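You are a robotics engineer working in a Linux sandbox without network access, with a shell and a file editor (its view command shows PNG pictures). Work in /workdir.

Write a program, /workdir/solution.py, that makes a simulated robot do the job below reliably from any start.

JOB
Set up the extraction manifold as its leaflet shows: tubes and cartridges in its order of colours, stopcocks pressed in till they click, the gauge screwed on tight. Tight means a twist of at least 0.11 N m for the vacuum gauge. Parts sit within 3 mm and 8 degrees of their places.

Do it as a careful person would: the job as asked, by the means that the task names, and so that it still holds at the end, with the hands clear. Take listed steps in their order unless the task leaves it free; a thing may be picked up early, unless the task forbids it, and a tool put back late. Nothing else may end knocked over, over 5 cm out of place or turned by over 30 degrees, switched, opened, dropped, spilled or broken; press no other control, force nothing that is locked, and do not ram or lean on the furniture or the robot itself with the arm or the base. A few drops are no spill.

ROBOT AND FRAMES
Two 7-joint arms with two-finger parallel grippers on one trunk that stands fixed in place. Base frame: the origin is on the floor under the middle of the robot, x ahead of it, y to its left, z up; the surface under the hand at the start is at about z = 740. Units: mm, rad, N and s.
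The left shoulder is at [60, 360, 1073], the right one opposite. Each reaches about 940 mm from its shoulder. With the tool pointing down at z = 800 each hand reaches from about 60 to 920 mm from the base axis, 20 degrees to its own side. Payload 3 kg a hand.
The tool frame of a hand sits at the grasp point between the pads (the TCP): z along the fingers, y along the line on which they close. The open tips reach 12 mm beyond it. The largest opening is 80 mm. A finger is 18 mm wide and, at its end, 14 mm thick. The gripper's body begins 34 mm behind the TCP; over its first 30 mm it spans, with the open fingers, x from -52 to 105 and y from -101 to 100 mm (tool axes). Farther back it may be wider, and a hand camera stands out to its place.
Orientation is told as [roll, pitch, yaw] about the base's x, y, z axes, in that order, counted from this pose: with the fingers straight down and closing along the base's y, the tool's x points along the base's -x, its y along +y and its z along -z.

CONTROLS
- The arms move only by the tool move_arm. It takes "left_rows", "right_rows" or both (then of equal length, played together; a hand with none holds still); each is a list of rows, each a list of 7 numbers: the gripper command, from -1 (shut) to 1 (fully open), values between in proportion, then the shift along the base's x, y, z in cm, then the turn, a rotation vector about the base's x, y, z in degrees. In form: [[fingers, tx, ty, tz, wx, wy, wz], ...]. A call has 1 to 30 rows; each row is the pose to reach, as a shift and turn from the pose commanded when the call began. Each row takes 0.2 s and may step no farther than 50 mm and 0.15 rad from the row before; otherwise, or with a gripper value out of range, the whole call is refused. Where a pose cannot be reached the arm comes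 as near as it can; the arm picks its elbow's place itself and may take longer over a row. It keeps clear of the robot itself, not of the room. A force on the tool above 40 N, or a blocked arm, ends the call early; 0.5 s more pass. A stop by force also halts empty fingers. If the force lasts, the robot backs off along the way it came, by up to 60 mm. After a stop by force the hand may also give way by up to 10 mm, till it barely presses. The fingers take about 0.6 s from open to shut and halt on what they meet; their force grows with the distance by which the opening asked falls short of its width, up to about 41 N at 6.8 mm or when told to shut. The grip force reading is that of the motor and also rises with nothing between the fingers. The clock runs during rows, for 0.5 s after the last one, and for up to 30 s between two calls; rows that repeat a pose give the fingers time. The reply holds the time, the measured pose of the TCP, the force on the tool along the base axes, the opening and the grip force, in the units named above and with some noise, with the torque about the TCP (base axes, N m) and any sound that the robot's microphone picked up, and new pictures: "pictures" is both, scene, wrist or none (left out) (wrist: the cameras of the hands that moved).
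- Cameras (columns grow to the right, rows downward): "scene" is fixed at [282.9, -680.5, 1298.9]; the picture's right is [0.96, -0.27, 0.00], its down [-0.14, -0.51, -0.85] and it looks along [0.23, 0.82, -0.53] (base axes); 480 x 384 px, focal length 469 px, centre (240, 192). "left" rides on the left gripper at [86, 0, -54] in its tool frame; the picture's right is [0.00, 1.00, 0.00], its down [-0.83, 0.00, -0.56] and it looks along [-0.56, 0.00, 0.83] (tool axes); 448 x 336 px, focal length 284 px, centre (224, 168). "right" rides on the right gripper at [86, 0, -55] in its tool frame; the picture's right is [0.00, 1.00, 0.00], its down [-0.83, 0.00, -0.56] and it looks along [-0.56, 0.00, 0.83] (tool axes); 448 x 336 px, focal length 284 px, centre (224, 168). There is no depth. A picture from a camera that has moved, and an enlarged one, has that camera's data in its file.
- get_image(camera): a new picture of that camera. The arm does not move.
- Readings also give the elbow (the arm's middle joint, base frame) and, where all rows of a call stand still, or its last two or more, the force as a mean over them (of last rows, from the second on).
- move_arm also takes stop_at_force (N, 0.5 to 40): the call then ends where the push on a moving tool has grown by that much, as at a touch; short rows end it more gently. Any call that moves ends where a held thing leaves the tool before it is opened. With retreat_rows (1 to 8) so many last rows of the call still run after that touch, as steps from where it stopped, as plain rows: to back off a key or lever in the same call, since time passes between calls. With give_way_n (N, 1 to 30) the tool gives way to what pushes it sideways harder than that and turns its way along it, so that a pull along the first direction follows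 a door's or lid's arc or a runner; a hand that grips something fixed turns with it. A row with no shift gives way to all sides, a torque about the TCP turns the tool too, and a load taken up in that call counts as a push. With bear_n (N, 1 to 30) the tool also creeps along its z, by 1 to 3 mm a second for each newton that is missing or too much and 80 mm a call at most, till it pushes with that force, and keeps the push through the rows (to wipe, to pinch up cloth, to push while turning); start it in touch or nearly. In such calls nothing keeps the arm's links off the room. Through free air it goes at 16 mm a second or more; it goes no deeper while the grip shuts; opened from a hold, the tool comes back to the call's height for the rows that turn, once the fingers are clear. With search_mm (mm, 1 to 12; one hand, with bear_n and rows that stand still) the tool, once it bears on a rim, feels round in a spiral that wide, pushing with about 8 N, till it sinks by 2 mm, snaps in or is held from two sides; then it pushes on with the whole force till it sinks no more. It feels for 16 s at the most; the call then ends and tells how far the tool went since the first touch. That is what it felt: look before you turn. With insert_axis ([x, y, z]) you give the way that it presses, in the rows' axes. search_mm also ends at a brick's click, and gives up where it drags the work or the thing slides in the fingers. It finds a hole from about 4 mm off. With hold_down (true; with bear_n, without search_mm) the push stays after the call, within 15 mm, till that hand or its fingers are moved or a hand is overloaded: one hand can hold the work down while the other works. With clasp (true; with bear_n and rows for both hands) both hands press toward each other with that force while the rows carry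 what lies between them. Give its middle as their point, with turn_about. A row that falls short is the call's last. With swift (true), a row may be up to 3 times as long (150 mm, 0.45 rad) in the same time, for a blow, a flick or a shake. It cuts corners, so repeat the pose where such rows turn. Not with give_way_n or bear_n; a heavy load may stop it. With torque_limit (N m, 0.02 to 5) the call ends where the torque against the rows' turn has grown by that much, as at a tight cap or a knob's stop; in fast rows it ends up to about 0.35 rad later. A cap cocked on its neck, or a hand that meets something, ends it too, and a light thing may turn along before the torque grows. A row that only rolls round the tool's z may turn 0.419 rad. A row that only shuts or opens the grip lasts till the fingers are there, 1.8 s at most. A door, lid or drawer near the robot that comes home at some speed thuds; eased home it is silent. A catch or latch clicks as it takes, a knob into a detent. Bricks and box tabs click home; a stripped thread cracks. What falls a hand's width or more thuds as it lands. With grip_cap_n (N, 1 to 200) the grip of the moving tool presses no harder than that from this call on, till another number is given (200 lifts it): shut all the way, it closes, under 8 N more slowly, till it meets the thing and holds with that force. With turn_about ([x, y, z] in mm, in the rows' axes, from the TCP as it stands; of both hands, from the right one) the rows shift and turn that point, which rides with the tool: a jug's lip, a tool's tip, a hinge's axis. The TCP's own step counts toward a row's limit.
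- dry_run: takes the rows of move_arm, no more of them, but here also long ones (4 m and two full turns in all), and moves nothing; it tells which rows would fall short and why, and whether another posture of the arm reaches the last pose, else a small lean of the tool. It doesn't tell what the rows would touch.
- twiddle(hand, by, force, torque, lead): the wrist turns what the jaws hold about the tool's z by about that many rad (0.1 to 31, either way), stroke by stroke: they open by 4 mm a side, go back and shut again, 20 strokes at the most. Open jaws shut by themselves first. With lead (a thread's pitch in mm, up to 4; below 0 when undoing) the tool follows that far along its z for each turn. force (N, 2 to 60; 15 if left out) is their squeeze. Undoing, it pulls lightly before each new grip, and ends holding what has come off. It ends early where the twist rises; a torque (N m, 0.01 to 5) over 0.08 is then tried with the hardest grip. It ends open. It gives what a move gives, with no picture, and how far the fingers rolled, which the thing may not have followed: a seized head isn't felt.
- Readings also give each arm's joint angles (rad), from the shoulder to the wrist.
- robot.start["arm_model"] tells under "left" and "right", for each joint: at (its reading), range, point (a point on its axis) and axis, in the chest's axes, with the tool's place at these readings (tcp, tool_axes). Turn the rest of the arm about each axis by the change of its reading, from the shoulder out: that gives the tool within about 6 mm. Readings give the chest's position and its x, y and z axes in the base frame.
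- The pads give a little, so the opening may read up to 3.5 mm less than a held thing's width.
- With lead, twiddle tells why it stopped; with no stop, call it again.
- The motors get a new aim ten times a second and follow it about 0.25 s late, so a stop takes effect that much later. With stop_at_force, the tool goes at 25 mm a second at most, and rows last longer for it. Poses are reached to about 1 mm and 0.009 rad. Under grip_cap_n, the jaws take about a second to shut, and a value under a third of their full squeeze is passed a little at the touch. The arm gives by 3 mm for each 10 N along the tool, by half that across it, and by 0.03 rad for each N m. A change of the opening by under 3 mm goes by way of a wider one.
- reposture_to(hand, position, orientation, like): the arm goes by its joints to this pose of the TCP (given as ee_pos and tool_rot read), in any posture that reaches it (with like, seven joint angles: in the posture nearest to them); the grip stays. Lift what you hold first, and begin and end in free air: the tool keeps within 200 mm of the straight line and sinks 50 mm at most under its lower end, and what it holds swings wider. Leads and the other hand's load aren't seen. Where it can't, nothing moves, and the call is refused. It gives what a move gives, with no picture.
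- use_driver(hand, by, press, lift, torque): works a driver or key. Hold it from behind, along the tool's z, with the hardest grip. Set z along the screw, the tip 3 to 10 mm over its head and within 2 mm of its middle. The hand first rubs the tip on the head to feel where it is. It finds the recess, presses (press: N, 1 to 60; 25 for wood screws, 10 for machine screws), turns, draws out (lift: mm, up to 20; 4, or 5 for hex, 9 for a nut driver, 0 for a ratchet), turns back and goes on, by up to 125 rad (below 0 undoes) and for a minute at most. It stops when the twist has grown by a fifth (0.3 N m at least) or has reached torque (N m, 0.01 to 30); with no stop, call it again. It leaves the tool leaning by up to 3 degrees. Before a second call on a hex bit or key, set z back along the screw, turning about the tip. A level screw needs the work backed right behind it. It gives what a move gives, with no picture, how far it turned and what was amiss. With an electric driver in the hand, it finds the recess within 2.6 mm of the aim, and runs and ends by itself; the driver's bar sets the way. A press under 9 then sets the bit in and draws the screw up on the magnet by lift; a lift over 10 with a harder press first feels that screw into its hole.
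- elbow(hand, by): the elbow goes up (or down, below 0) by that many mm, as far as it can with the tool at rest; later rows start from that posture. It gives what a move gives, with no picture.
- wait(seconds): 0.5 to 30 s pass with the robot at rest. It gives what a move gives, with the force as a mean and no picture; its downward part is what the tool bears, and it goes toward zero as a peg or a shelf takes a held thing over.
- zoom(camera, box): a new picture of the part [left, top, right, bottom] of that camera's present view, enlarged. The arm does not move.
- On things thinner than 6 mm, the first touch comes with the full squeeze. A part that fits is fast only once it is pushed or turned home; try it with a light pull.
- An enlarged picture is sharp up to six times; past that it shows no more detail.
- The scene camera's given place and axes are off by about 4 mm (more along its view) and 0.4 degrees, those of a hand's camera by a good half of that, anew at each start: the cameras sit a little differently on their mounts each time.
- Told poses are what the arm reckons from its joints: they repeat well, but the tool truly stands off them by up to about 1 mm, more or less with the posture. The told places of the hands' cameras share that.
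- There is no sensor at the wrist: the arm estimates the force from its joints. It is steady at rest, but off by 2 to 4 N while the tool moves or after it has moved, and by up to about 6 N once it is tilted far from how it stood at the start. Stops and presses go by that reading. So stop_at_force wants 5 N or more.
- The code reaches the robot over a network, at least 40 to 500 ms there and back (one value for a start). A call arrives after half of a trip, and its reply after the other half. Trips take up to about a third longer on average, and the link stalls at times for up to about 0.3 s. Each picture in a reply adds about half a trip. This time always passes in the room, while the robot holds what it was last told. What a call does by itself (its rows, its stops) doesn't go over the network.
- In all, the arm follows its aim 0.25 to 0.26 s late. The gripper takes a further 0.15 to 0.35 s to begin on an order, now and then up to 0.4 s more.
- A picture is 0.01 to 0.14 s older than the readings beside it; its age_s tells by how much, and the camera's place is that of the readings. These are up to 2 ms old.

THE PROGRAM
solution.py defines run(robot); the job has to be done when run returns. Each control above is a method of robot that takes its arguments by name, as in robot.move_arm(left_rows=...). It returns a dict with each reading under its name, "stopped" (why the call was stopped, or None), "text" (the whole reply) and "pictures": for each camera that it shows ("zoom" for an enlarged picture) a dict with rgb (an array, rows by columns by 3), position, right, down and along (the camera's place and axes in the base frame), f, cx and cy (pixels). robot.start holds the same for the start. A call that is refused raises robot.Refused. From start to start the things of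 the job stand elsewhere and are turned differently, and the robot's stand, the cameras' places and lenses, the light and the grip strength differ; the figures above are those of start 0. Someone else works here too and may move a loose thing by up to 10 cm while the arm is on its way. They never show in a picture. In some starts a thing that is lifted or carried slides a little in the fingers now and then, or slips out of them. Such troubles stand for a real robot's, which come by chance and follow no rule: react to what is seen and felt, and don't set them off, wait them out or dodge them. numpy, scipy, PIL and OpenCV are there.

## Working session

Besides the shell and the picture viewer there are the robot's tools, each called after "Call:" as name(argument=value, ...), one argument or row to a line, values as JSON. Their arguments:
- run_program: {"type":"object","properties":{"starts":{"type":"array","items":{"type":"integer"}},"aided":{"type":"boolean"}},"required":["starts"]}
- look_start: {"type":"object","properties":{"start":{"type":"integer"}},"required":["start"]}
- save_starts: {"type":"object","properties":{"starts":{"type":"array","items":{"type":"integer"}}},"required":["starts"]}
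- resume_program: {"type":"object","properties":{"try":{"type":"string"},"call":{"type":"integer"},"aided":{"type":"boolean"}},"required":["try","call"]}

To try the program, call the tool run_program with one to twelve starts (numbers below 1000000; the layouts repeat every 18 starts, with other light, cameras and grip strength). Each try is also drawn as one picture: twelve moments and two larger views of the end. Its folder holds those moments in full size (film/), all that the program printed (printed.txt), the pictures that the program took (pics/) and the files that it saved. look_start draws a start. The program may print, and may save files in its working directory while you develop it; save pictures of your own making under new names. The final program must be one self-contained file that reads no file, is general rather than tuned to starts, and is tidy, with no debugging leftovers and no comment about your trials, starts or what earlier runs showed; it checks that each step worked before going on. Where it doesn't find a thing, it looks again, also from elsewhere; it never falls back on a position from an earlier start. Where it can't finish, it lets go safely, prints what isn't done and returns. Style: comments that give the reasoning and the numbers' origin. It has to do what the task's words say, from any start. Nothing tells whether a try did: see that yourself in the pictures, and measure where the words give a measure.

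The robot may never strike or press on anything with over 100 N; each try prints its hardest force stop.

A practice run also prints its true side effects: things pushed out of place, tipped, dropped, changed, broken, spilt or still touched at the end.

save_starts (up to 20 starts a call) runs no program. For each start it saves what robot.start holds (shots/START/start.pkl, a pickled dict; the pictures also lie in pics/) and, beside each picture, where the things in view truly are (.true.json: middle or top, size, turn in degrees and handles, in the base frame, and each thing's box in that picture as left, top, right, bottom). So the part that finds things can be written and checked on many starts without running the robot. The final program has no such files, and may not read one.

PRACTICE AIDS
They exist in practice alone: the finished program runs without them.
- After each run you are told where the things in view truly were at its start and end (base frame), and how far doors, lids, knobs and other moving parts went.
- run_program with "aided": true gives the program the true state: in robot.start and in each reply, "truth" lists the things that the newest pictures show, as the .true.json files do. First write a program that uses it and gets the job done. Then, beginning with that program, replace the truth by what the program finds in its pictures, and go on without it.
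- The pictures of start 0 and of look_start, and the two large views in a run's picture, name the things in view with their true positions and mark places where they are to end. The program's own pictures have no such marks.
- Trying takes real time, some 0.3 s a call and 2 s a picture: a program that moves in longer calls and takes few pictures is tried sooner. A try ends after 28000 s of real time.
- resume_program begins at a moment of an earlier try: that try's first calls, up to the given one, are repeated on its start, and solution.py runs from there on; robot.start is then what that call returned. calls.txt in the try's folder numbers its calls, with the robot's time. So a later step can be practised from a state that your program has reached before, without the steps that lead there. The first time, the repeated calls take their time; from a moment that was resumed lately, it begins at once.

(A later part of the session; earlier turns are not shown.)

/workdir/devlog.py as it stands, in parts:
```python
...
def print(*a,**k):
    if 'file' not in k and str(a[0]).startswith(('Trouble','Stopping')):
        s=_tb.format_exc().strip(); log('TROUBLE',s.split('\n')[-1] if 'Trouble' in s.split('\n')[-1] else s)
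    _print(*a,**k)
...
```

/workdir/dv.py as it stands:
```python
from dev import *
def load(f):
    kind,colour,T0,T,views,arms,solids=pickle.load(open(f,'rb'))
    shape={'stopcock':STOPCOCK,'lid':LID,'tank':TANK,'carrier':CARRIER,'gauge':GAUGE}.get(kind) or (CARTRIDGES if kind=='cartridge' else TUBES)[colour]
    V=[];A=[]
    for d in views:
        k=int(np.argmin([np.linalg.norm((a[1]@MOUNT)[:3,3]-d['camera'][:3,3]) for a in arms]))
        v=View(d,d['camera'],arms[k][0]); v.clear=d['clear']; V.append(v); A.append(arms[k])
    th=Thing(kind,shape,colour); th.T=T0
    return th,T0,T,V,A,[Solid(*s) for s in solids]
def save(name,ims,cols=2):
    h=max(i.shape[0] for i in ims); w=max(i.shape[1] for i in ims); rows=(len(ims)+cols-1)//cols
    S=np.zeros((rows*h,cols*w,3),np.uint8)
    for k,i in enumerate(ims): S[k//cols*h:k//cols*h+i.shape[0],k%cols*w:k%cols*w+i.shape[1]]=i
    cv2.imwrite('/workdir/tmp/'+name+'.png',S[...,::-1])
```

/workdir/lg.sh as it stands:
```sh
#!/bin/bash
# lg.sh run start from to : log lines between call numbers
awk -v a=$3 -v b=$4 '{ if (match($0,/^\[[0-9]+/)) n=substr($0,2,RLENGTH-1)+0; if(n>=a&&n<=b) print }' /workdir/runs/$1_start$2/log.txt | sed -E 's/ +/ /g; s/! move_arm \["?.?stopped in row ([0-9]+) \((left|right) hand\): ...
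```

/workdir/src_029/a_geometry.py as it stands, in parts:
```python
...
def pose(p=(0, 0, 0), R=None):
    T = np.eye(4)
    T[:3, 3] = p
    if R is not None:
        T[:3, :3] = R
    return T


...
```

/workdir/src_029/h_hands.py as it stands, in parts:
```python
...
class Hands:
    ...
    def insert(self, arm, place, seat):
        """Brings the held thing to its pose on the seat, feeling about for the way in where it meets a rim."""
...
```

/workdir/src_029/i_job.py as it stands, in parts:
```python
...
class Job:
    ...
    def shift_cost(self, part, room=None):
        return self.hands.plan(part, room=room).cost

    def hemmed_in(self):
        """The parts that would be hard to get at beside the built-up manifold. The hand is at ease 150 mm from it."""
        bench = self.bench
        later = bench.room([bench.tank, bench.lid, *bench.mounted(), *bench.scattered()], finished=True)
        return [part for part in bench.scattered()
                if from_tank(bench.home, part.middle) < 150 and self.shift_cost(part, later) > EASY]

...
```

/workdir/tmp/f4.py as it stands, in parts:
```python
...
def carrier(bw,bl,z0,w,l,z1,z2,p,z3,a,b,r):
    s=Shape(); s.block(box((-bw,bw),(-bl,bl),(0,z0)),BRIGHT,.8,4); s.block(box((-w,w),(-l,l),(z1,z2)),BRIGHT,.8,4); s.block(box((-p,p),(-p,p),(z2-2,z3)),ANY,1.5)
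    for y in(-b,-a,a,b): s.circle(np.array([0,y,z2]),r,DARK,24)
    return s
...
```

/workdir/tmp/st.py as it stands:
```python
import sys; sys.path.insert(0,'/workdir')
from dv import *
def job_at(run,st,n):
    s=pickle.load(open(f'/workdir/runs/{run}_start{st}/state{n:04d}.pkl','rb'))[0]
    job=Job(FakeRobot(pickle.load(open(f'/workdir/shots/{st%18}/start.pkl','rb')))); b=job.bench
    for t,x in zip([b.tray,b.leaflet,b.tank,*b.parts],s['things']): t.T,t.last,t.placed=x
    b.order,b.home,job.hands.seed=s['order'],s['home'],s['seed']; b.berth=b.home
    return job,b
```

Call:
run_program(
  starts=[72,73,74,75,76,77,78,79,80,81,82,83],
  aided=true,
)

```text
start 72: the program ran to its end; ended at 1836 s after 665 calls; force stops 0; side effects: none; picture: runs/029_start72/film.png
truly, at the start (base frame, mm): tube carrier middle [450.0, 308.0, 802.0], turned 93.0 degrees; manifold lid middle [585.0, 338.0, 767.0], turned -90.0 degrees; collection tube middle [610.0, -174.0, 796.0], turned -90.0 degrees; extraction cartridge middle [647.0, -186.0, 755.0], turned -176.0 degrees; collection tube middle [610.0, -90.0, 796.0], turned -90.0 degrees; extraction cartridge middle [575.0, -184.0, 755.0], turned 5.0 degrees; collection tube middle [610.0, -216.0, 796.0], turned -90.0 degrees; extraction cartridge middle [472.0, -153.0, 755.0], turned -14.0 degrees; collection tube middle [610.0, -132.0, 796.0], turned -90.0 degrees; extraction cartridge middle [626.0, -40.0, 755.0], turned -45.0 degrees; stopcock middle [396.0, 101.0, 752.0], turned 157.0 degrees; stopcock middle [323.0, -182.0, 746.0], turned 12.0 degrees; stopcock middle [340.0, 73.0, 750.0], turned -2.0 degrees; stopcock middle [483.0, -255.0, 753.0], turned 66.0 degrees; vacuum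 gauge middle [425.0, -8.0, 762.0], turned 60.0 degrees; manifold tank middle [550.0, 79.0, 812.0], turned -90.0 degrees
truly, at the end (base frame, mm): tube carrier middle [552.0, 106.0, 813.0], turned 90.0 degrees; manifold lid middle [551.0, 108.0, 893.0], turned -90.0 degrees; collection tube middle [552.0, 175.0, 811.0], turned -86.0 degrees; extraction cartridge middle [552.0, 177.0, 944.0], turned 114.0 degrees; collection tube middle [552.0, 135.0, 811.0], turned -91.0 degrees; extraction cartridge middle [552.0, 137.0, 944.0], turned -95.0 degrees; collection tube middle [552.0, 78.0, 811.0], turned -76.0 degrees; extraction cartridge middle [552.0, 79.0, 944.0], turned -146.0 degrees; collection tube middle [552.0, 38.0, 811.0], turned -88.0 degrees; extraction cartridge middle [552.0, 39.0, 944.0], turned -166.0 degrees; stopcock middle [546.0, 137.0, 899.0], turned -88.0 degrees; stopcock middle [546.0, 177.0, 899.0], turned -90.0 degrees; stopcock middle [547.0, 39.0, 899.0], turned -89.0 degrees; stopcock middle [546.0, 79.0, 899.0], turned -89.0 degrees; vacuum gauge middle [551.0, -35.0, 834.0], turned -45.0 degrees
Trouble: the lid does not go in.
Trouble: the lid is not where it should be.
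Trouble: the fingers missed the stopcock.
The manifold is set up.
robot 1836s cpu 346s calls 665 pics 136

start 73: the program ran to its end; ended at 1246 s after 476 calls; force stops 0; side effects: none; picture: runs/029_start73/film.png
truly, at the start (base frame, mm): tube carrier middle [444.0, 354.0, 802.0], turned -131.0 degrees; manifold lid middle [585.0, 338.0, 767.0], turned -90.0 degrees; collection tube middle [610.0, -174.0, 796.0], turned -90.0 degrees; extraction cartridge middle [447.0, 200.0, 755.0], turned -80.0 degrees; collection tube middle [610.0, -90.0, 796.0], turned -90.0 degrees; extraction cartridge middle [470.0, -81.0, 755.0], turned 0.0 degrees; collection tube middle [610.0, -216.0, 796.0], turned -90.0 degrees; extraction cartridge middle [382.0, -171.0, 755.0], turned -155.0 degrees; collection tube middle [610.0, -132.0, 796.0], turned -90.0 degrees; extraction cartridge middle [499.0, -244.0, 757.0], turned 58.0 degrees; stopcock middle [330.0, 78.0, 746.0], turned -37.0 degrees; stopcock middle [705.0, -148.0, 746.0], turned -133.0 degrees; stopcock middle [332.0, -143.0, 746.0], turned -134.0 degrees; stopcock middle [415.0, 118.0, 752.0], turned 41.0 degrees; vacuum gauge middle [462.0, 26.0, 762.0], turned 132.0 degrees; manifold tank middle [550.0, 79.0, 812.0], turned -90.0 degrees
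truly, at the end (base frame, mm): tube carrier middle [552.0, 107.0, 813.0], turned 90.0 degrees; manifold lid middle [553.0, 110.0, 893.0], turned -90.0 degrees; collection tube middle [551.0, 176.0, 811.0], turned -90.0 degrees; extraction cartridge middle [552.0, 179.0, 944.0], turned -80.0 degrees; collection tube middle [551.0, 136.0, 811.0], turned -88.0 degrees; extraction cartridge middle [553.0, 139.0, 944.0], turned 177.0 degrees; collection tube middle [552.0, 78.0, 811.0], turned -101.0 degrees; extraction cartridge middle [553.0, 81.0, 944.0], turned 67.0 degrees; collection tube middle [552.0, 38.0, 811.0], turned -90.0 degrees; extraction cartridge middle [553.0, 41.0, 944.0], turned -171.0 degrees; stopcock middle [548.0, 41.0, 899.0], turned -90.0 degrees; stopcock middle [548.0, 81.0, 899.0], turned -90.0 degrees; stopcock middle [548.0, 139.0, 899.0], turned -89.0 degrees; stopcock middle [548.0, 179.0, 899.0], turned -90.0 degrees; vacuum gauge middle [465.0, 26.0, 762.0], turned 133.0 degrees
Trouble: the blue cartridge slipped out of the fingers.
Trouble: no hand has room to take the gauge.
Trouble: no hand has room to take the gauge.
Trouble: no hand has room to take the gauge.
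Trouble: no hand has room to take the gauge.
Trouble: no hand has room to take the gauge.
Trouble: no hand has room to take the gauge.
Trouble: no hand has room to take the gauge.
Trouble: no hand has room to take the gauge.
Stopping: it went wrong 8 times over.
Not done: gauge, tightening the gauge.
robot 1246s cpu 302s calls 476 pics 104

start 74: the program did not end by itself; ended at 269 s after 127 calls; force stops 0; side effects: none; picture: runs/029_start74/film.png
truly, at the start (base frame, mm): tube carrier middle [460.0, 338.0, 802.0], turned -90.0 degrees; manifold lid middle [585.0, 338.0, 767.0], turned -90.0 degrees; collection tube middle [610.0, -174.0, 796.0], turned -90.0 degrees; extraction cartridge middle [479.0, 115.0, 755.0], turned 156.0 degrees; collection tube middle [610.0, -90.0, 796.0], turned -90.0 degrees; extraction cartridge middle [356.0, -124.0, 757.0], turned -152.0 degrees; collection tube middle [610.0, -216.0, 796.0], turned -90.0 degrees; extraction cartridge middle [462.0, 217.0, 755.0], turned 84.0 degrees; collection tube middle [610.0, -132.0, 796.0], turned -90.0 degrees; extraction cartridge middle [626.0, 1.0, 755.0], turned -22.0 degrees; stopcock middle [319.0, 15.0, 746.0], turned 24.0 degrees; stopcock middle [627.0, 73.0, 752.0], turned -125.0 degrees; stopcock middle [443.0, -293.0, 746.0], turned -169.0 degrees; stopcock middle [364.0, -204.0, 752.0], turned -11.0 degrees; vacuum gauge middle [335.0, 186.0, 756.0], turned 13.0 degrees; manifold tank middle [550.0, 79.0, 812.0], turned -90.0 degrees
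truly, at the end (base frame, mm): tube carrier middle [550.0, 106.0, 813.0], turned -90.0 degrees; manifold lid middle [585.0, 338.0, 767.0], turned -90.0 degrees; collection tube middle [550.0, 175.0, 811.0], turned -89.0 degrees; extraction cartridge middle [481.0, 114.0, 755.0], turned 156.0 degrees; collection tube middle [550.0, 135.0, 811.0], turned -91.0 degrees; extraction cartridge middle [359.0, -122.0, 756.0], turned -150.0 degrees; collection tube middle [550.0, 77.0, 811.0], turned -87.0 degrees; extraction cartridge middle [462.0, 220.0, 755.0], turned 84.0 degrees; collection tube middle [550.0, 37.0, 811.0], turned -89.0 degrees; extraction cartridge middle [629.0, 0.0, 755.0], turned -22.0 degrees; stopcock middle [319.0, 15.0, 746.0], turned 24.0 degrees; stopcock middle [627.0, 73.0, 752.0], turned -125.0 degrees; stopcock middle [443.0, -293.0, 746.0], turned -169.0 degrees; stopcock middle [364.0, -204.0, 752.0], turned -11.0 degrees; vacuum gauge middle [335.0, 186.0, 756.0], turned 13.0 degrees; manifold tank middle [550.0, 79.0, 812.0], turned -90.0 degrees

start 75: the program ran to its end; ended at 1582 s after 617 calls; force stops 0; side effects: none; picture: runs/029_start75/film.png
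truly, at the start (base frame, mm): tube carrier middle [345.0, 243.0, 802.0], turned 83.0 degrees; manifold lid middle [510.0, 297.0, 767.0], turned 165.0 degrees; collection tube middle [560.0, -224.0, 796.0], turned -90.0 degrees; extraction cartridge middle [515.0, -135.0, 755.0], turned -22.0 degrees; collection tube middle [560.0, -140.0, 796.0], turned -90.0 degrees; extraction cartridge middle [354.0, -328.0, 749.0], turned 83.0 degrees; collection tube middle [560.0, -266.0, 796.0], turned -90.0 degrees; extraction cartridge middle [247.0, -316.0, 747.0], turned -140.0 degrees; collection tube middle [560.0, -182.0, 796.0], turned -90.0 degrees; extraction cartridge middle [624.0, -355.0, 749.0], turned -176.0 degrees; stopcock middle [281.0, -29.0, 746.0], turned 155.0 degrees; stopcock middle [628.0, -286.0, 746.0], turned 6.0 degrees; stopcock middle [410.0, -322.0, 746.0], turned -3.0 degrees; stopcock middle [407.0, -270.0, 752.0], turned -15.0 degrees; vacuum gauge middle [356.0, 29.0, 762.0], turned 38.0 degrees; manifold tank middle [500.0, 29.0, 812.0], turned -90.0 degrees
truly, at the end (base frame, mm): tube carrier middle [500.0, 58.0, 813.0], turned 91.0 degrees; manifold lid middle [498.0, 59.0, 893.0], turned 90.0 degrees; collection tube middle [499.0, 127.0, 811.0], turned -87.0 degrees; extraction cartridge middle [498.0, 129.0, 944.0], turned -42.0 degrees; extraction cartridge middle [498.0, 88.0, 944.0], turned 68.0 degrees; collection tube middle [500.0, 29.0, 811.0], turned -86.0 degrees; extraction cartridge middle [498.0, 31.0, 944.0], turned -109.0 degrees; collection tube middle [501.0, -11.0, 811.0], turned -88.0 degrees; extraction cartridge middle [498.0, -9.0, 944.0], turned -125.0 degrees; stopcock middle [493.0, 128.0, 899.0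], turned -89.0 degrees; stopcock middle [493.0, -10.0, 899.0], turned -90.0 degrees; stopcock middle [493.0, 30.0, 899.0], turned -89.0 degrees; vacuum gauge middle [500.0, -84.0, 834.0], turned -50.0 degrees
Trouble: the fingers missed the lid.
The manifold is set up.
robot 1582s cpu 328s calls 617 pics 119

start 76: the program ran to its end; ended at 1597 s after 559 calls; force stops 0; side effects: none; picture: runs/029_start76/film.png
truly, at the start (base frame, mm): tube carrier middle [497.0, 355.0, 802.0], turned -86.0 degrees; manifold lid middle [685.0, 388.0, 767.0], turned -90.0 degrees; collection tube middle [710.0, -124.0, 796.0], turned -90.0 degrees; extraction cartridge middle [674.0, -100.0, 755.0], turned 176.0 degrees; collection tube middle [710.0, -40.0, 796.0], turned -90.0 degrees; extraction cartridge middle [740.0, 20.0, 756.0], turned 79.0 degrees; collection tube middle [710.0, -166.0, 796.0], turned -90.0 degrees; extraction cartridge middle [659.0, -172.0, 757.0], turned -178.0 degrees; collection tube middle [710.0, -82.0, 796.0], turned -90.0 degrees; extraction cartridge middle [500.0, 181.0, 755.0], turned -162.0 degrees; stopcock middle [430.0, -180.0, 746.0], turned 145.0 degrees; stopcock middle [656.0, -227.0, 746.0], turned -67.0 degrees; stopcock middle [561.0, 35.0, 752.0], turned -157.0 degrees; stopcock middle [582.0, -119.0, 752.0], turned -24.0 degrees; vacuum gauge middle [471.0, 53.0, 762.0], turned -158.0 degrees; manifold tank middle [650.0, 129.0, 812.0], turned -90.0 degrees
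truly, at the end (base frame, mm): tube carrier middle [650.0, 156.0, 813.0], turned -90.0 degrees; manifold lid middle [651.0, 158.0, 893.0], turned -90.0 degrees; collection tube middle [650.0, 226.0, 811.0], turned -90.0 degrees; extraction cartridge middle [651.0, 227.0, 944.0], turned 112.0 degrees; extraction cartridge middle [651.0, 187.0, 944.0], turned -9.0 degrees; extraction cartridge middle [651.0, 129.0, 944.0], turned -156.0 degrees; extraction cartridge middle [651.0, 89.0, 944.0], turned -131.0 degrees; stopcock middle [646.0, 227.0, 899.0], turned -90.0 degrees; stopcock middle [645.0, 89.0, 899.0], turned -91.0 degrees; vacuum gauge middle [649.0, 15.0, 834.0], turned 84.0 degrees
The manifold is set up.
robot 1596s cpu 294s calls 559 pics 115

start 77: the program ran to its end; ended at 1658 s after 605 calls; force stops 0; side effects: none; picture: runs/029_start77/film.png
truly, at the start (base frame, mm): tube carrier middle [410.0, 388.0, 802.0], turned -90.0 degrees; manifold lid middle [535.0, 388.0, 767.0], turned -90.0 degrees; collection tube middle [560.0, -124.0, 796.0], turned -90.0 degrees; extraction cartridge middle [321.0, -226.0, 753.0], turned -174.0 degrees; collection tube middle [560.0, -40.0, 796.0], turned -90.0 degrees; extraction cartridge middle [599.0, -222.0, 749.0], turned 105.0 degrees; collection tube middle [560.0, -166.0, 796.0], turned -90.0 degrees; extraction cartridge middle [342.0, 241.0, 755.0], turned 35.0 degrees; collection tube middle [560.0, -82.0, 796.0], turned -90.0 degrees; extraction cartridge middle [368.0, 6.0, 755.0], turned 81.0 degrees; stopcock middle [524.0, -21.0, 752.0], turned 12.0 degrees; stopcock middle [403.0, -238.0, 746.0], turned -18.0 degrees; stopcock middle [401.0, 160.0,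 752.0], turned 5.0 degrees; stopcock middle [322.0, -105.0, 752.0], turned 158.0 degrees; vacuum gauge middle [310.0, 106.0, 762.0], turned -122.0 degrees; manifold tank middle [500.0, 129.0, 812.0], turned -90.0 degrees
truly, at the end (base frame, mm): tube carrier middle [486.0, 171.0, 813.0], turned 82.0 degrees; manifold lid middle [486.0, 172.0, 893.0], turned -98.0 degrees; extraction cartridge middle [496.0, 240.0, 944.0], turned -88.0 degrees; extraction cartridge middle [491.0, 200.0, 944.0], turned 150.0 degrees; extraction cartridge middle [483.0, 143.0, 944.0], turned -116.0 degrees; extraction cartridge middle [477.0, 103.0, 944.0], turned -179.0 degrees; stopcock middle [485.0, 201.0, 899.0], turned -98.0 degrees; stopcock middle [491.0, 241.0, 899.0], turned -97.0 degrees; stopcock middle [477.0, 144.0, 899.0], turned -98.0 degrees; stopcock middle [472.0, 104.0, 899.0], turned -99.0 degrees; vacuum gauge middle [465.0, 31.0, 834.0], turned 142.0 degrees
Trouble: the tank did not follow the hand.
Trouble: the stopcock slipped out of the fingers.
The manifold is set up.
robot 1658s cpu 385s calls 605 pics 118

start 78: the program ran to its end; ended at 520 s after 220 calls; force stops 0; side effects: none; picture: runs/029_start78/film.png
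truly, at the start (base frame, mm): tube carrier middle [510.0, 338.0, 802.0], turned -90.0 degrees; manifold lid middle [635.0, 338.0, 767.0], turned -90.0 degrees; collection tube middle [660.0, -174.0, 796.0], turned -90.0 degrees; extraction cartridge middle [454.0, -52.0, 755.0], turned 1.0 degrees; collection tube middle [660.0, -90.0, 796.0], turned -90.0 degrees; extraction cartridge middle [508.0, -157.0, 755.0], turned 21.0 degrees; collection tube middle [660.0, -216.0, 796.0], turned -90.0 degrees; extraction cartridge middle [477.0, 204.0, 755.0], turned -143.0 degrees; collection tube middle [660.0, -132.0, 796.0], turned -90.0 degrees; extraction cartridge middle [450.0, 111.0, 755.0], turned 29.0 degrees; stopcock middle [557.0, -268.0, 746.0], turned 81.0 degrees; stopcock middle [606.0, -102.0, 752.0], turned 9.0 degrees; stopcock middle [681.0, 57.0, 752.0], turned 91.0 degrees; stopcock middle [695.0, -196.0, 752.0], turned 172.0 degrees; vacuum gauge middle [440.0, 260.0, 762.0], turned -9.0 degrees; manifold tank middle [600.0, 79.0, 812.0], turned -90.0 degrees
truly, at the end (base frame, mm): tube carrier middle [609.0, 108.0, 813.0], turned -90.0 degrees; manifold lid middle [580.0, 369.0, 767.0], turned 180.0 degrees; collection tube middle [609.0, 177.0, 811.0], turned -89.0 degrees; extraction cartridge middle [454.0, -52.0, 755.0], turned 1.0 degrees; collection tube middle [609.0, 137.0, 811.0], turned -90.0 degrees; extraction cartridge middle [508.0, -157.0, 755.0], turned 21.0 degrees; collection tube middle [609.0, 79.0, 811.0], turned -84.0 degrees; extraction cartridge middle [477.0, 204.0, 755.0], turned -143.0 degrees; collection tube middle [609.0, 39.0, 811.0], turned -88.0 degrees; extraction cartridge middle [450.0, 111.0, 755.0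], turned 29.0 degrees; stopcock middle [557.0, -268.0, 746.0], turned 81.0 degrees; stopcock middle [435.0, -297.0, 746.0], turned 111.0 degrees; stopcock middle [730.0, -2.0, 754.0], turned 66.0 degrees; stopcock middle [695.0, -196.0, 752.0], turned 172.0 degrees; vacuum gauge middle [440.0, 260.0, 762.0], turned -9.0 degrees
Trouble: the stopcock slipped out of the fingers.
Trouble: no hand can get there to look.
Trouble: no hand can get there to look.
Trouble: no hand can get there to look.
Trouble: no hand can get there to look.
Trouble: no hand can get there to look.
Trouble: no hand can get there to look.
Trouble: no hand can get there to look.
Stopping: it went wrong 8 times over.
Not done: lid, stopcock, stopcock, stopcock, stopcock, red cartridge, yellow cartridge, green cartridge, blue cartridge, gauge, tightening the gauge.
robot 520s cpu 169s calls 220 pics 60

start 79: the program ran to its end; ended at 1446 s after 558 calls; force stops 0; side effects: none; picture: runs/029_start79/film.png
truly, at the start (base frame, mm): tube carrier middle [510.0, 388.0, 802.0], turned -90.0 degrees; manifold lid middle [635.0, 388.0, 767.0], turned -90.0 degrees; collection tube middle [660.0, -124.0, 796.0], turned -90.0 degrees; extraction cartridge middle [736.0, -188.0, 755.0], turned 64.0 degrees; collection tube middle [660.0, -40.0, 796.0], turned -90.0 degrees; extraction cartridge middle [452.0, 34.0, 755.0], turned 26.0 degrees; collection tube middle [660.0, -166.0, 796.0], turned -90.0 degrees; extraction cartridge middle [542.0, -188.0, 757.0], turned -97.0 degrees; collection tube middle [660.0, -82.0, 796.0], turned -90.0 degrees; extraction cartridge middle [518.0, -20.0, 755.0], turned -12.0 degrees; stopcock middle [701.0, -141.0, 753.0],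 turned 2.0 degrees; stopcock middle [404.0, 15.0, 754.0], turned -116.0 degrees; stopcock middle [411.0, -128.0, 752.0], turned -172.0 degrees; stopcock middle [760.0, -146.0, 746.0], turned -126.0 degrees; vacuum gauge middle [426.0, 347.0, 762.0], turned 51.0 degrees; manifold tank middle [600.0, 129.0, 812.0], turned -90.0 degrees
truly, at the end (base frame, mm): tube carrier middle [600.0, 156.0, 813.0], turned -90.0 degrees; manifold lid middle [601.0, 159.0, 893.0], turned -90.0 degrees; extraction cartridge middle [602.0, 130.0, 944.0], turned -145.0 degrees; extraction cartridge middle [602.0, 90.0, 944.0], turned -171.0 degrees; stopcock middle [596.0, 90.0, 899.0], turned -90.0 degrees; vacuum gauge middle [601.0, 15.0, 834.0], turned -15.0 degrees
Trouble: the right hand has no room to take the stopcock.
Trouble: the fingers missed the gauge.
The manifold is set up.
robot 1446s cpu 231s calls 558 pics 116

start 80: the program ran to its end; ended at 1663 s after 648 calls; force stops 0; side effects: none; picture: runs/029_start80/film.png
truly, at the start (base frame, mm): tube carrier middle [526.0, 298.0, 802.0], turned 112.0 degrees; manifold lid middle [685.0, 288.0, 767.0], turned -90.0 degrees; collection tube middle [710.0, -224.0, 796.0], turned -90.0 degrees; extraction cartridge middle [580.0, -113.0, 755.0], turned 164.0 degrees; collection tube middle [710.0, -140.0, 796.0], turned -90.0 degrees; extraction cartridge middle [575.0, -25.0, 755.0], turned -49.0 degrees; collection tube middle [710.0, -266.0, 796.0], turned -90.0 degrees; extraction cartridge middle [738.0, 98.0, 756.0], turned 108.0 degrees; collection tube middle [710.0, -182.0, 796.0], turned -90.0 degrees; extraction cartridge middle [781.0, -187.0, 755.0], turned 63.0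 degrees; stopcock middle [735.0, -54.0, 752.0], turned 174.0 degrees; stopcock middle [742.0, -208.0, 752.0], turned -69.0 degrees; stopcock middle [532.0, 16.0, 752.0], turned -41.0 degrees; stopcock middle [783.0, -223.0, 746.0], turned -164.0 degrees; vacuum gauge middle [540.0, 80.0, 762.0], turned -116.0 degrees; manifold tank middle [650.0, 29.0, 812.0], turned -90.0 degrees
truly, at the end (base frame, mm): tube carrier middle [651.0, 59.0, 813.0], turned 91.0 degrees; manifold lid middle [652.0, 61.0, 893.0], turned -89.0 degrees; collection tube middle [650.0, 129.0, 811.0], turned -85.0 degrees; extraction cartridge middle [651.0, 130.0, 944.0], turned 1.0 degrees; collection tube middle [651.0, 88.0, 811.0], turned -89.0 degrees; extraction cartridge middle [652.0, 90.0, 944.0], turned 174.0 degrees; collection tube middle [652.0, 30.0, 811.0], turned -85.0 degrees; extraction cartridge middle [652.0, 32.0, 944.0], turned 83.0 degrees; collection tube middle [652.0, -10.0, 811.0], turned -86.0 degrees; extraction cartridge middle [653.0, -8.0, 944.0], turned 156.0 degrees; stopcock middle [647.0, 32.0, 899.0], turned -89.0 degrees; stopcock middle [646.0, 130.0, 899.0], turned -90.0 degrees; stopcock middle [646.0, 90.0, 899.0], turned -89.0 degrees; stopcock middle [648.0, -8.0, 899.0], turned -90.0 degrees; vacuum gauge middle [653.0, -83.0, 834.0], turned -52.0 degrees
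Trouble: the stopcock slipped out of the fingers.
Trouble: the stopcock is not where it should be.
The manifold is set up.
robot 1662s cpu 362s calls 648 pics 135

start 81: the program ran to its end; ended at 1443 s after 526 calls; force stops 0; side effects: none; picture: runs/029_start81/film.png
truly, at the start (base frame, mm): tube carrier middle [399.0, 253.0, 802.0], turned -54.0 degrees; manifold lid middle [535.0, 238.0, 767.0], turned -90.0 degrees; collection tube middle [560.0, -274.0, 796.0], turned -90.0 degrees; extraction cartridge middle [316.0, -154.0, 757.0], turned 65.0 degrees; collection tube middle [560.0, -190.0, 796.0], turned -90.0 degrees; extraction cartridge middle [314.0, -41.0, 755.0], turned 16.0 degrees; collection tube middle [560.0, -316.0, 796.0], turned -90.0 degrees; extraction cartridge middle [371.0, -59.0, 755.0], turned 130.0 degrees; collection tube middle [560.0, -232.0, 796.0], turned -90.0 degrees; extraction cartridge middle [415.0, -6.0, 755.0], turned 100.0 degrees; stopcock middle [446.0, -400.0, 746.0], turned 115.0 degrees; stopcock middle [427.0, -110.0, 752.0], turned -92.0 degrees; stopcock middle [527.0, -247.0, 752.0], turned -20.0 degrees; stopcock middle [335.0, -364.0, 746.0], turned -76.0 degrees; vacuum gauge middle [410.0, 53.0, 762.0], turned 68.0 degrees; manifold tank middle [500.0, -21.0, 812.0], turned -90.0 degrees
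truly, at the end (base frame, mm): tube carrier middle [500.0, 7.0, 813.0], turned -91.0 degrees; manifold lid middle [501.0, 9.0, 893.0], turned -90.0 degrees; extraction cartridge middle [501.0, 38.0, 944.0], turned -15.0 degrees; extraction cartridge middle [501.0, -20.0, 944.0], turned -11.0 degrees; extraction cartridge middle [501.0, -60.0, 944.0], turned 154.0 degrees; stopcock middle [496.0, -20.0, 899.0], turned -90.0 degrees; stopcock middle [496.0, 78.0, 899.0], turned -90.0 degrees; stopcock middle [496.0, 38.0, 899.0], turned -91.0 degrees; stopcock middle [496.0, -60.0, 899.0], turned -90.0 degrees; vacuum gauge middle [499.0, -135.0, 834.0], turned -172.0 degrees
The manifold is set up.
robot 1443s cpu 237s calls 526 pics 105

start 82: the program ran to its end; ended at 1474 s after 563 calls; force stops 0; side effects: none; picture: runs/029_start82/film.png
truly, at the start (base frame, mm): tube carrier middle [560.0, 338.0, 802.0], turned -90.0 degrees; manifold lid middle [685.0, 338.0, 767.0], turned -90.0 degrees; collection tube middle [710.0, -174.0, 796.0], turned -90.0 degrees; extraction cartridge middle [460.0, -237.0, 757.0], turned -178.0 degrees; collection tube middle [710.0, -90.0, 796.0], turned -90.0 degrees; extraction cartridge middle [735.0, 98.0, 757.0], turned -107.0 degrees; collection tube middle [710.0, -216.0, 796.0], turned -90.0 degrees; extraction cartridge middle [726.0, -304.0, 749.0], turned 123.0 degrees; collection tube middle [710.0, -132.0, 796.0], turned -90.0 degrees; extraction cartridge middle [424.0, -94.0, 753.0], turned 97.0 degrees; stopcock middle [461.0, -49.0, 753.0], turned 175.0 degrees; stopcock middle [572.0, 193.0, 752.0], turned 100.0 degrees; stopcock middle [468.0, -5.0, 752.0], turned -23.0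 degrees; stopcock middle [727.0, -264.0, 746.0], turned -26.0 degrees; vacuum gauge middle [432.0, 52.0, 756.0], turned 165.0 degrees; manifold tank middle [650.0, 79.0, 812.0], turned -90.0 degrees
truly, at the end (base frame, mm): tube carrier middle [653.0, 104.0, 813.0], turned 90.0 degrees; manifold lid middle [655.0, 105.0, 893.0], turned -90.0 degrees; collection tube middle [653.0, 173.0, 811.0], turned -89.0 degrees; extraction cartridge middle [655.0, 174.0, 944.0], turned 97.0 degrees; extraction cartridge middle [655.0, 134.0, 944.0], turned -55.0 degrees; extraction cartridge middle [655.0, 76.0, 944.0], turned -177.0 degrees; collection tube middle [653.0, 35.0, 811.0], turned -89.0 degrees; extraction cartridge middle [655.0, 36.0, 944.0], turned 160.0 degrees; stopcock middle [650.0, 174.0, 899.0], turned -90.0 degrees; stopcock middle [650.0, 134.0, 899.0], turned -90.0 degrees; stopcock middle [650.0, 76.0, 899.0], turned -90.0 degrees; stopcock middle [650.0, 36.0, 899.0], turned -90.0 degrees; vacuum gauge middle [654.0, -37.0, 834.0], turned 165.0 degrees
The manifold is set up.
robot 1474s cpu 269s calls 563 pics 127

start 83: the program ran to its end; ended at 1485 s after 605 calls; force stops 1, the hardest at 40 N; side effects: none; picture: runs/029_start83/film.png
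truly, at the start (base frame, mm): tube carrier middle [460.0, 338.0, 802.0], turned -90.0 degrees; manifold lid middle [585.0, 338.0, 767.0], turned -90.0 degrees; collection tube middle [610.0, -174.0, 796.0], turned -90.0 degrees; extraction cartridge middle [636.0, -43.0, 756.0], turned 61.0 degrees; collection tube middle [610.0, -90.0, 796.0], turned -90.0 degrees; extraction cartridge middle [729.0, -137.0, 749.0], turned 136.0 degrees; collection tube middle [610.0, -216.0, 796.0], turned -90.0 degrees; extraction cartridge middle [642.0, -270.0, 749.0], turned -79.0 degrees; collection tube middle [610.0, -132.0, 796.0], turned -90.0 degrees; extraction cartridge middle [448.0, -352.0, 749.0], turned 138.0 degrees; stopcock middle [373.0, -94.0, 752.0], turned 135.0 degrees; stopcock middle [335.0, -162.0, 748.0], turned -58.0 degrees; stopcock middle [456.0, 49.0, 752.0], turned -177.0 degrees; stopcock middle [316.0, 44.0, 746.0], turned 41.0 degrees; vacuum gauge middle [391.0, 124.0, 762.0], turned -31.0 degrees; manifold tank middle [550.0, 79.0, 812.0], turned -90.0 degrees
truly, at the end (base frame, mm): tube carrier middle [550.0, 106.0, 813.0], turned -90.0 degrees; manifold lid middle [551.0, 108.0, 893.0], turned -90.0 degrees; extraction cartridge middle [551.0, 177.0, 944.0], turned -76.0 degrees; collection tube middle [550.0, 136.0, 811.0], turned -90.0 degrees; collection tube middle [550.0, 77.0, 811.0], turned -94.0 degrees; extraction cartridge middle [551.0, 79.0, 944.0], turned -133.0 degrees; collection tube middle [550.0, 37.0, 811.0], turned -88.0 degrees; extraction cartridge middle [551.0, 39.0, 944.0], turned -149.0 degrees; stopcock middle [546.0, 136.0, 899.0], turned -90.0 degrees; stopcock middle [546.0, 78.0, 899.0], turned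 -89.0 degrees; stopcock middle [546.0, 176.0, 899.0], turned -88.0 degrees; stopcock middle [545.0, 38.0, 899.0], turned -90.0 degrees; vacuum gauge middle [549.0, -35.0, 834.0], turned -62.0 degrees
Trouble: the stopcock slipped out of the fingers.
The manifold is set up.
robot 1485s cpu 307s calls 605 pics 132
```

```bash
cd /workdir; cat tmp/mapS.txt tmp/mapC.txt; ls runs/029_start74; tail -5 runs/029_start74/log.txt | cut -c1-200; cat runs/029_start74/printed.txt; tail -5 runs/029_start74/calls.txt
```

```text
tray [550.28 106.81 746.01] tank [-0.64  1.14 -1.86] leaflet [155.87  54.42  -5.66]
 140  . o o X o X X X X X X # # # # # # # # # # X o . . . . . . . . . . . .
 125  o . . o X . X X X X X X X X X X X X X X X X o o . . . . . . . . . . .
 110  . . o . o X X X X X X X X X X X . . o . . . . . . . . . . . . . . . .
  95  . . . . X X X X X X X X X X X X X X . . . . . . . . . . . . . . . . .
  80  . . . . X X X X X X X X X X X X X . . . . . # # # # # # # # # # # # .
  65  . . . o X X X X X X X X X X X X X . . . X o # # # # # # # # # # # # .
  50  . . . X # # # # # # # # # # # # # X . . o . # # # # # # # # # # # # .
  35  . . X # # # # # # # # # # # # # # # X X . o o # X # # # # # # o o . .
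  20  . . X # # # # # # # # # # # # # # X X X X X o o + . o . . . . . . . .
   5  . o . # # # # # # # # # # # # # # # X X X X X X o . . . . . . . . . .
 -10  . . X # # # # # # # # # # # # # # # X X X X X # # X # X # # # # # . .
 -25  . . X # # # # # # # # # # # # # # # X X X X # # # # # # # # # # # # o
 -40  . . . # # # # # # # # # # # # # # X X o X X # # # # # # # # # # # # .
 -55  . . . X # # # X # # # X # X X # # X o o o o # # # # # # # # # # # # .
 -70  . . . o o o o o o o o o o o o o o o . o . . . . . . . . . . . o . . .
 -85  . . . . . o . . . . . o . o o o o . . . . . . . . . . . . . . . . . .
-100  . . . . . . . . . . . . . . . . . . . . . . . . . . . . o . . o . . .
-115  . . . . . . . . . . . . . . . . . . . . . . o # # # # # # # # # # o o
-130  . . . . . . . . . . . . . . . . . . . . . . # # # # # # # # # # # o .
-145  . . . . . . . . . . . . . . . . . . . . . . . # o o # # # o # # o . .
-160  . . . . . . . . . . . . . . . . . . . . . . . . . . . . . . . . . . .
tray [550.28 106.81 746.01] tank [-0.64  1.14 -1.86] leaflet [155.87  54.42  -5.66]
 140  o X X X X X X X X # # # # # # # # # # # # . . . . . . . . . . . . . .
 125  . X X X X X X X X X X X X X X X X X X X o o X . . . . . . o . . X o .
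 110  . o o X o X X X X X X X X X X X X X o . . . . . . . . . . . . . . . .
  95  . . . X X X X X X X X X X X X X X . . o . . o o o o o o # o # # . . .
  80  . . . X X X X X X X X X X X X X X X X . . . # # # # # # # # # # # # .
  65  . . . X . # X X X X X X X X X X X X . . o . # # # # # # # # # # # # .
  50  . . . X # # # # # # # # # # # # # X X X . X # # # # # # # # # # # # .
  35  . . X # # # # # # # # # # # # # # # . X . o X # # # # # # # # # # o .
  20  . . X # # # # # # # # # # # # # # # X X X X . o o o o o o . . . . . .
   5  . o o # # # # # # # # # # # # # # # X X X X . o o . X o o # o o . . .
 -10  . . o # # # # # # # # # # # # # # # X X X X o # # # # # # # # # # . .
 -25  . + X # # # # # # # # # # # # # # # X . X X # # # # # # # # # # # # .
 -40  . o . # # # # # # # # # # # # # # # . . o . # # # # # # # # # # # # X
 -55  . . o o X # # # # # # # # # # # X X X X . o # # # # # # # # # # # # X
 -70  . . . o + X + X + X X X X X X X X X . . . . . . o o o o # # o o o . .
 -85  . . . . . o . . X . + . . + o . o . . . . . . . . . . . . . . . . . .
-100  . . . . . . . . . . . . . . . . . . . . . . . o o # # o # o o o o . .
-115  . . . . . . . . o . . . . . . . . . . . . . # # # # # # # # # # # . .
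-130  . . . . . . . . . . . . . . . . . . . . . . # # # # # # # # # # # . .
-145  . . . . . . . . . . . . . . . . . . . . . . . . # # # # # # # # # . .
-160  . . . . . . . . . . . . . . . . . . . . . . . . . . o . o o . . . . .
calls.txt
film
film.png
log.txt
pics
printed.txt
solution.py
state0035.pkl
state0055.pkl
state0073.pkl
state0091.pkl
state0109.pkl
v0004_measure.pkl
v0013_locate.pkl
v0014_locate.pkl
v0015_locate.pkl
v0016_locate.pkl
v0017_locate.pkl
v0023_locate.pkl
v0024_locate.pkl
v0031_locate.pkl
v0036_locate.pkl
v0038_measure.pkl
v0041_measure.pkl
v0047_grip.pkl
v0049_grip.pkl
v0056_measure.pkl
v0059_measure.pkl
v0065_grip.pkl
v0067_grip.pkl
v0074_measure.pkl
v0077_measure.pkl
v0083_grip.pkl
v0085_grip.pkl
v0092_measure.pkl
v0095_measure.pkl
v0101_grip.pkl
v0103_grip.pkl
v0110_measure.pkl
v0112_measure.pkl
v0118_grip.pkl
v0120_grip.pkl
v0127_measure.pkl
[117 253s]   holds right p[ 610.8 -132.1  889.9] z[ 0.  0. -1.] F[-0.3, -0.4, -1.1] gap 15.4 gf 20.1
[118 253s]   grip blue tube [0.55, 0.55] slid [-0.3  0.2  0. ] [-0. -0. -0.] at [ 611. -131.  840.] tilt 0 ERR [ 0.6  1.  -0.7] ttilt 1 
[120 255s]   grip blue tube [0.59, 0.5] slid [-0.1  0.   0.1] [-0.  0.  0.] at [550.  37. 941.] tilt 1 ERR [-0.3  0.4 -0.8] ttilt 1 
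[123 265s]   lower blue tube off [ 0.7 -0.2  0.7] right p[550.3  37.1 863.8] z[ 0.01 -0.01 -1.  ] F[-0.8, -0.9, -0.6] gap 15.4 gf 19.6
[127 268s]   measure blue tube [0.53] moved [ 0.5 -0.1  0. ] [ 0.  0. -0.] at [551.  37. 810.] tilt 0 ERR [ 0.5  0.3 -0.6] ttilt 0
123 264.6 s move_arm
124 266.4 s move_arm
125 267.7 s move_arm
126 268.5 s move_arm
127 268.5 s zoom
```

```bash
cd /workdir; ./lg.sh 029 78 120 230 200 | head -70
```

```text
[120 274s] measure lid [0.93] moved [-1.1 -0.1 -0.2] [-0. -0. 0.] at [635. 338. 767.] tilt 0 ERR [-0.4 -0.2 0.3] ttilt 0 dyaw 0.0
[120 274s] grasp lid left cost 2.4 toolz [-0.14 -0. -0.99] w 24 axis [0.14 0. -0.99] at [-4.9 0. 35.2]
[125 282s] holds left p[634.5 337.8 826.8] z[-0.13 -0. -0.99] F[0.0, 0.1, -4.6] gap 13.9 gf 29.2
[128 293s] lower lid off [0.2 -0.1 0.7] left p[579.6 369.1 783.6] z[0. 0.13 -0.99] F[-0.2, -1.7, -3.1] gap 13.9 gf 28.2
[131 296s] STEP drag [581. 149. 746.] state131 cpu 116 pics 39
[131 296s] PICK tank
[133 300s] measure tank [0.66] moved [-0.3 -0.3 -0.7] [-0. 0. -0.] at [599. 79. 810.] tilt 0 ERR [-0.6 0.4 -1.7] ttilt 0 dyaw 0.0
[133 300s] grasp tank left cost 2.5 toolz [0. 0.14 -0.99] w 18 axis [0.14 -0. -0.99] at [-16.4 40.5 116.9]
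[138 310s] dragged left p[546.6 150.8 870.1] z[0.01 0.14 -0.99] F[-5.9, 4.4, -1.7] gap 10.1 gf 28.2
[143 318s] measure tank [0.59] moved [-6.1 1.1 -1.] [-0. 0. 1.] at [574. 123. 811.] tilt 0 ERR [-0.6 0.1 -1.3] ttilt 0 dyaw 0.4
[143 318s] SHIFT stopcock
[143 318s] PICK stopcock
[145 330s] ELBOW left planned/before/after z [1215. 1171. 1209.] [0.5 0.9 0.3 1.4 -0.3 0.9 -2.7] tool off 0.5
[146 330s] locate stopcock [0.49, 0.27] True p [610. -106. 753.] at [606. -102. 751.] tilt 90 ERR [-0.5 -0.1 -0.7] ttilt 90
[146 330s] grasp stopcock left cost 4.3 toolz [-0.04 0.01 -1.] w 44 axis [1. -0. -0.04] at [-12.5 0. 7.5]
[151 340s] holds left p[612.1 -103.2 804.5] z[-0.04 0.01 -1.] F[0.3, -0.8, -1.8] gap 26.6 gf 29.2
[153 349s] lower stopcock off [0.4 0.3 -0.1] left p[438.3 -290.2 754.7] z[-0.01 -0.04 -1.] F[1.3, -0.3, -0.7] gap 26.6 gf 29.2
[159 362s] locate stopcock [0.5, 0.21] True p [441. -291. 748.] at [435. -297. 746.] tilt 91 ERR [0.2 -0.3 -0.1] ttilt 90
[159 362s] STEP free None state158 cpu 142 pics 43
[159 362s] SHIFT stopcock
[159 362s] PICK stopcock
[162 388s] locate stopcock [0.47, 0.21, 0.19, 0.18, 0.15, 0.19] True p [685. 62. 753.] at [681. 57. 752.] tilt 90 ERR [-0. 0.2 -0.4] ttilt 90
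[162 388s] grasp stopcock right cost 2.4 toolz [0.01 -0. -1.] w 34 axis [1. -0. -0.] at [-11.4 0. 6.7]
[167 399s] holds right p[683.8 57.5 804.7] z[0.01 -0.01 -1.] F[-0.1, 0.2, -0.8] gap 23.0 gf 29.3
[168 404s] ! move_arm ['stopped in row 4 (right hand): the held thing left the tool']
[168 404s] TROUBLE the stopcock slipped out of the fingers
[174 415s] TROUBLE no hand can get there to look
[179 426s] TROUBLE no hand can get there to look
[184 436s] TROUBLE no hand can get there to look
[189 447s] TROUBLE no hand can get there to look
[194 458s] TROUBLE no hand can get there to look
[199 469s] TROUBLE no hand can get there to look
[204 480s] TROUBLE no hand can get there to look
[205 481s] STEP move_tank [601. 109. 746.] state205 cpu 165 pics 58
[205 481s] STEP drag [601. 109. 746.] state205 cpu 165 pics 58
[205 481s] PICK tank
[209 496s] measure tank [0.7] moved [0.1 0.5 -0.3] [0. -0. 0.] at [575. 124. 810.] tilt 0 ERR [-0.4 0.5 -1.6] ttilt 0 dyaw 0.4
[209 496s] grasp tank left cost 1.7 toolz [0. -0. -1.] w 18 axis [0. 0. -1.] at [-0. -40.5 118.]
[214 507s] dragged left p[636.3 110. 869.9] z[0.02 -0. -1.] F[3.7, 3.2, -9.1] gap 9.1 gf 28.9
[219 516s] measure tank [0.56] moved [2.9 -0.3 -1.1] [-0. 0. 0.] at [608. 80. 811.] tilt 0 ERR [-0.6 -0.6 -1.3] ttilt 0 dyaw 0.0
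[219 516s] Traceback (most recent call last):
 File "solution.py", line 2335, in _
 try: f(self)
 ~^^^^^^
 File "solution.py", line 1930, in do
 self.clear_round_tank()
 ~~~~~~~~~~~~~~~~~~~~~^^
 File "solution.py", line 2248, in <lambda>
 f=getattr(cls,name); setattr(cls,name,lambda self,*a,**k:g(f,self,*a,**k))
 ~^^^^^^^^^^^^^^^
 File "solution.py", line 2332, in _
 if not self.bench.lid.placed and 'cleared' not in self.done: f(self); self.done['cleared']=None
 ~^^^^^^
 File "solution.py", line 1999, in clear_round_tank
 self.attempt(self.free, min(parts, key=self.shift_cost))
 ~~~~~~~~~~~~^^^^^^^^^^^^^^^^^^^^^^^^^^^^^^^^^^^^^^^^^^^^
 File "solution.py", line 2248, in <lambda>
 f=getattr(cls,name); setattr(cls,name,lambda self,*a,**k:g(f,self,*a,**k))
 ~^^^^^^^^^^^^^^^
 File "solution.py", line 2328, in _
 f(self,step,*a)
 ~^^^^^^^^^^^^^^
 File "solution.py", line 1921, in attempt
 raise Trouble(f'it went wrong {TRIES} times over')
it went wrong 8 times over

[219 516s] TROUBLE it went wrong 8 times over
```

```bash
cd /workdir; free -m; cat /sys/fs/cgroup/memory.max /sys/fs/cgroup/memory.peak /sys/fs/cgroup/memory.events 2>/dev/null; ls -la --time-style=full-iso runs/029_start74/log.txt runs/029_start74/film.png runs/029_start74/v0127* runs/029_start73/film.png | cut -c30-; cat > tmp/t51.py <<'E'
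import sys; sys.path.insert(0,'/workdir/tmp')
from st import *
import resource
job,b=job_at('029',74,109)
t=[t for t in b.tubes if not t.placed][0]; t.T=b.carrier.T@pose((0,-69*np.sign(b.carrier.T[1,1]),3.6)); t.placed=True
print([(p.name,p.T is not None) for p in b.parts if p.T is None])
t0=time.time(); parts=job.hemmed_in(); print([p.name for p in parts],time.time()-t0,resource.getrusage(0).ru_maxrss/1e3)
for p in parts: print(job.shift_cost(p),time.time()-t0,resource.getrusage(0).ru_maxrss/1e3)
E
timeout 300 python tmp/t51.py
```

```text
               total        used        free      shared  buff/cache   available
Mem:            3987         376        2919          13         929        3610
Swap:              0           0           0
063 1970-01-01 00:00:00.000000000 +0000 runs/029_start73/film.png
216 1970-01-01 00:00:00.000000000 +0000 runs/029_start74/film.png
738 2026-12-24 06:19:21.492774607 +0000 runs/029_start74/log.txt
081 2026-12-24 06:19:21.480583849 +0000 runs/029_start74/v0127_measure.pkl
[]
['stopcock', 'red cartridge', 'blue cartridge'] 6.757219314575195 723.664
inf 7.529390573501587 723.664
inf 8.650239706039429 723.664
inf 11.38831114768982 723.664
```

```bash
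cd /workdir; awk '/STEP close_lid/{f=1} /STEP press_stop/{f=0} f' runs/029_start72/log.txt | grep -E "grip lid|lower lid|measure|TROUB|locate|EXAM" | sed -E 's/ +/ /g; s/ (left|right) p\[.*F/ F/' | cut -c1-150 | (head -12; echo ...; tail -14); grep -n -B6 -A6 "passed its limit\|40 N" runs/029_start83/log.txt | sed -E 's/ +/ /g' | cut -c1-190 | head -30
```

```text
[166 515s] measure lid [0.88] moved [-1. 0. 0.3] [-0. -0. 0.] at [585. 337. 768.] tilt 0 ERR [-0.2 -0.8 0.8] ttilt 0 dyaw 0.0
[172 526s] grip lid [0.9, 0.89] slid [ 0.4 -0.1 0.7] [ 0. -1. 0.] at [584. 337. 812.] tilt 1 ERR [-0.4 -0.4 -0.1] ttilt 0 dyaw 0.1 
[174 530s] grip lid [0.55, 0.71] slid [ 4. 0. -0.5] [-0. -3. -0.] at [546. 108. 913.] tilt 4 ERR [-5.4 -1.1 0.9] ttilt 0 dyaw 0.2 
[176 534s] lower lid off [ 1.2 0.3 13.8] F[1.5, 1.4, -1.6] gap 13.8 gf 29.7
[178 535s] grip lid [0.69, 0.69] slid [ 1.4 0.2 -0.9] [-0. -3. -1.] at [549. 107. 908.] tilt 3 ERR [-7.3 -0.6 2.4] ttilt 3 dyaw 0.3 
[180 539s] lower lid off [ 1.1 1. 16.3] F[3.1, 1.5, -1.2] gap 13.8 gf 29.7
[182 540s] grip lid [0.66, 0.65] slid [ 1.6 0.1 -0.4] [-0. -1. -0.] at [549. 109. 910.] tilt 1 ERR [-9.5 -0.4 3. ] ttilt 5 dyaw 0.5 
[184 544s] lower lid off [ 0.2 0.1 18.1] F[2.5, 0.2, -2.2] gap 13.8 gf 29.9
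[186 545s] grip lid [0.38, 0.66] slid [ 0.2 0.1 -0.2] [-0. -0. -0.] at [552. 108. 911.] tilt 0 ERR [-10. -0.7 4.1] ttilt 6 dyaw 1.3 
[188 549s] lower lid off [ 0.5 -0.3 18.5] F[1.4, 0.5, 0.3] gap 13.8 gf 29.6
[190 550s] grip lid [0.66, 0.66] slid [-0.8 0.1 0.2] [-0. 1. -1.] at [550. 108. 911.] tilt 1 ERR [-8.3 -0.3 2.5] ttilt 6 dyaw 1.5 
[192 554s] lower lid off [ 0.3 -0.2 17.9] F[2.2, 0.7, -2.0] gap 13.8 gf 29.6
...
99-[190 395s] holds right p[ 330.9 -161.4 807.7] z[-0.47 -0.07 -0.88] F[0.6, 0.9, -0.2] gap 12.6 gf 38.7
100-[192 403s] lower stopcock off [ 0.8 -0. 0.6] right p[ 513.5 -389.4 761.9] z[-0.18 -0.44 -0.88] F[-0.4, 0.6, 3.0] gap 12.6 gf 38.9
101-[197 410s] locate stopcock [0.43, 0.18] True p [ 513. -391. 751.] at [ 514. -380. 746.] tilt 92 ERR [ 0.1 1.2 -0.1] ttilt 90
102-[197 410s] PICK stopcock
103-[200 421s] locate stopcock [0.45, 0.19] True p [ 517. -386. 747.] at [ 514. -380. 746.] tilt 90 ERR [-0.2 0.5 -0.3] ttilt 90
104-[200 421s] grasp stopcock right cost 2.4 toolz [ 0.25 0.58 -0.78] w 24 axis [-0.78 0. -0.63] at [10.3 0. 20.6]
105:[204 429s] ! move_arm ['stopped in row 2 (right hand): the force on the tool passed its limit at 40 N (the readings are from after the']
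106-[205 430s] TROUBLE <run_path>.Trouble: the stopcock slipped out of the fingers
107-[215 450s] EXAMINE stopcock [0.35, 0.35, 0.35, 0.35, 0.35, 0.35, 0.3, 0.35, 0.14, 0.15, 0.14] False p [ 513. -373. 746.] None 
108-[219 467s] EXAMINE stopcock [0.08, 0.08, 0.05, 0.06, 0.02, 0.08, 0.06, 0.09, 0.02, 0.07, 0.06] False p [ 501. -334. 891.] None 
109-[223 486s] EXAMINE stopcock [0.15, 0.03, 0.14, 0.02, 0.12, 0.22, 0.1, 0.13, 0.1, 0.12, 0.12] False p [ 607. -232. 762.] None 
110-[227 505s] EXAMINE stopcock [0.05, 0.12, 0.01, 0.09, 0.01, 0.08, 0.11, 0.03, 0.07, 0.09, 0.02] False p [ 424. -221. 748.] None 
111-[231 526s] locate stopcock [0.48, 0.21] True p [ 512. -371. 752.] at [ 518. -375. 746.] tilt 91 ERR [ 0.2 1. -0.2] ttilt 90
```

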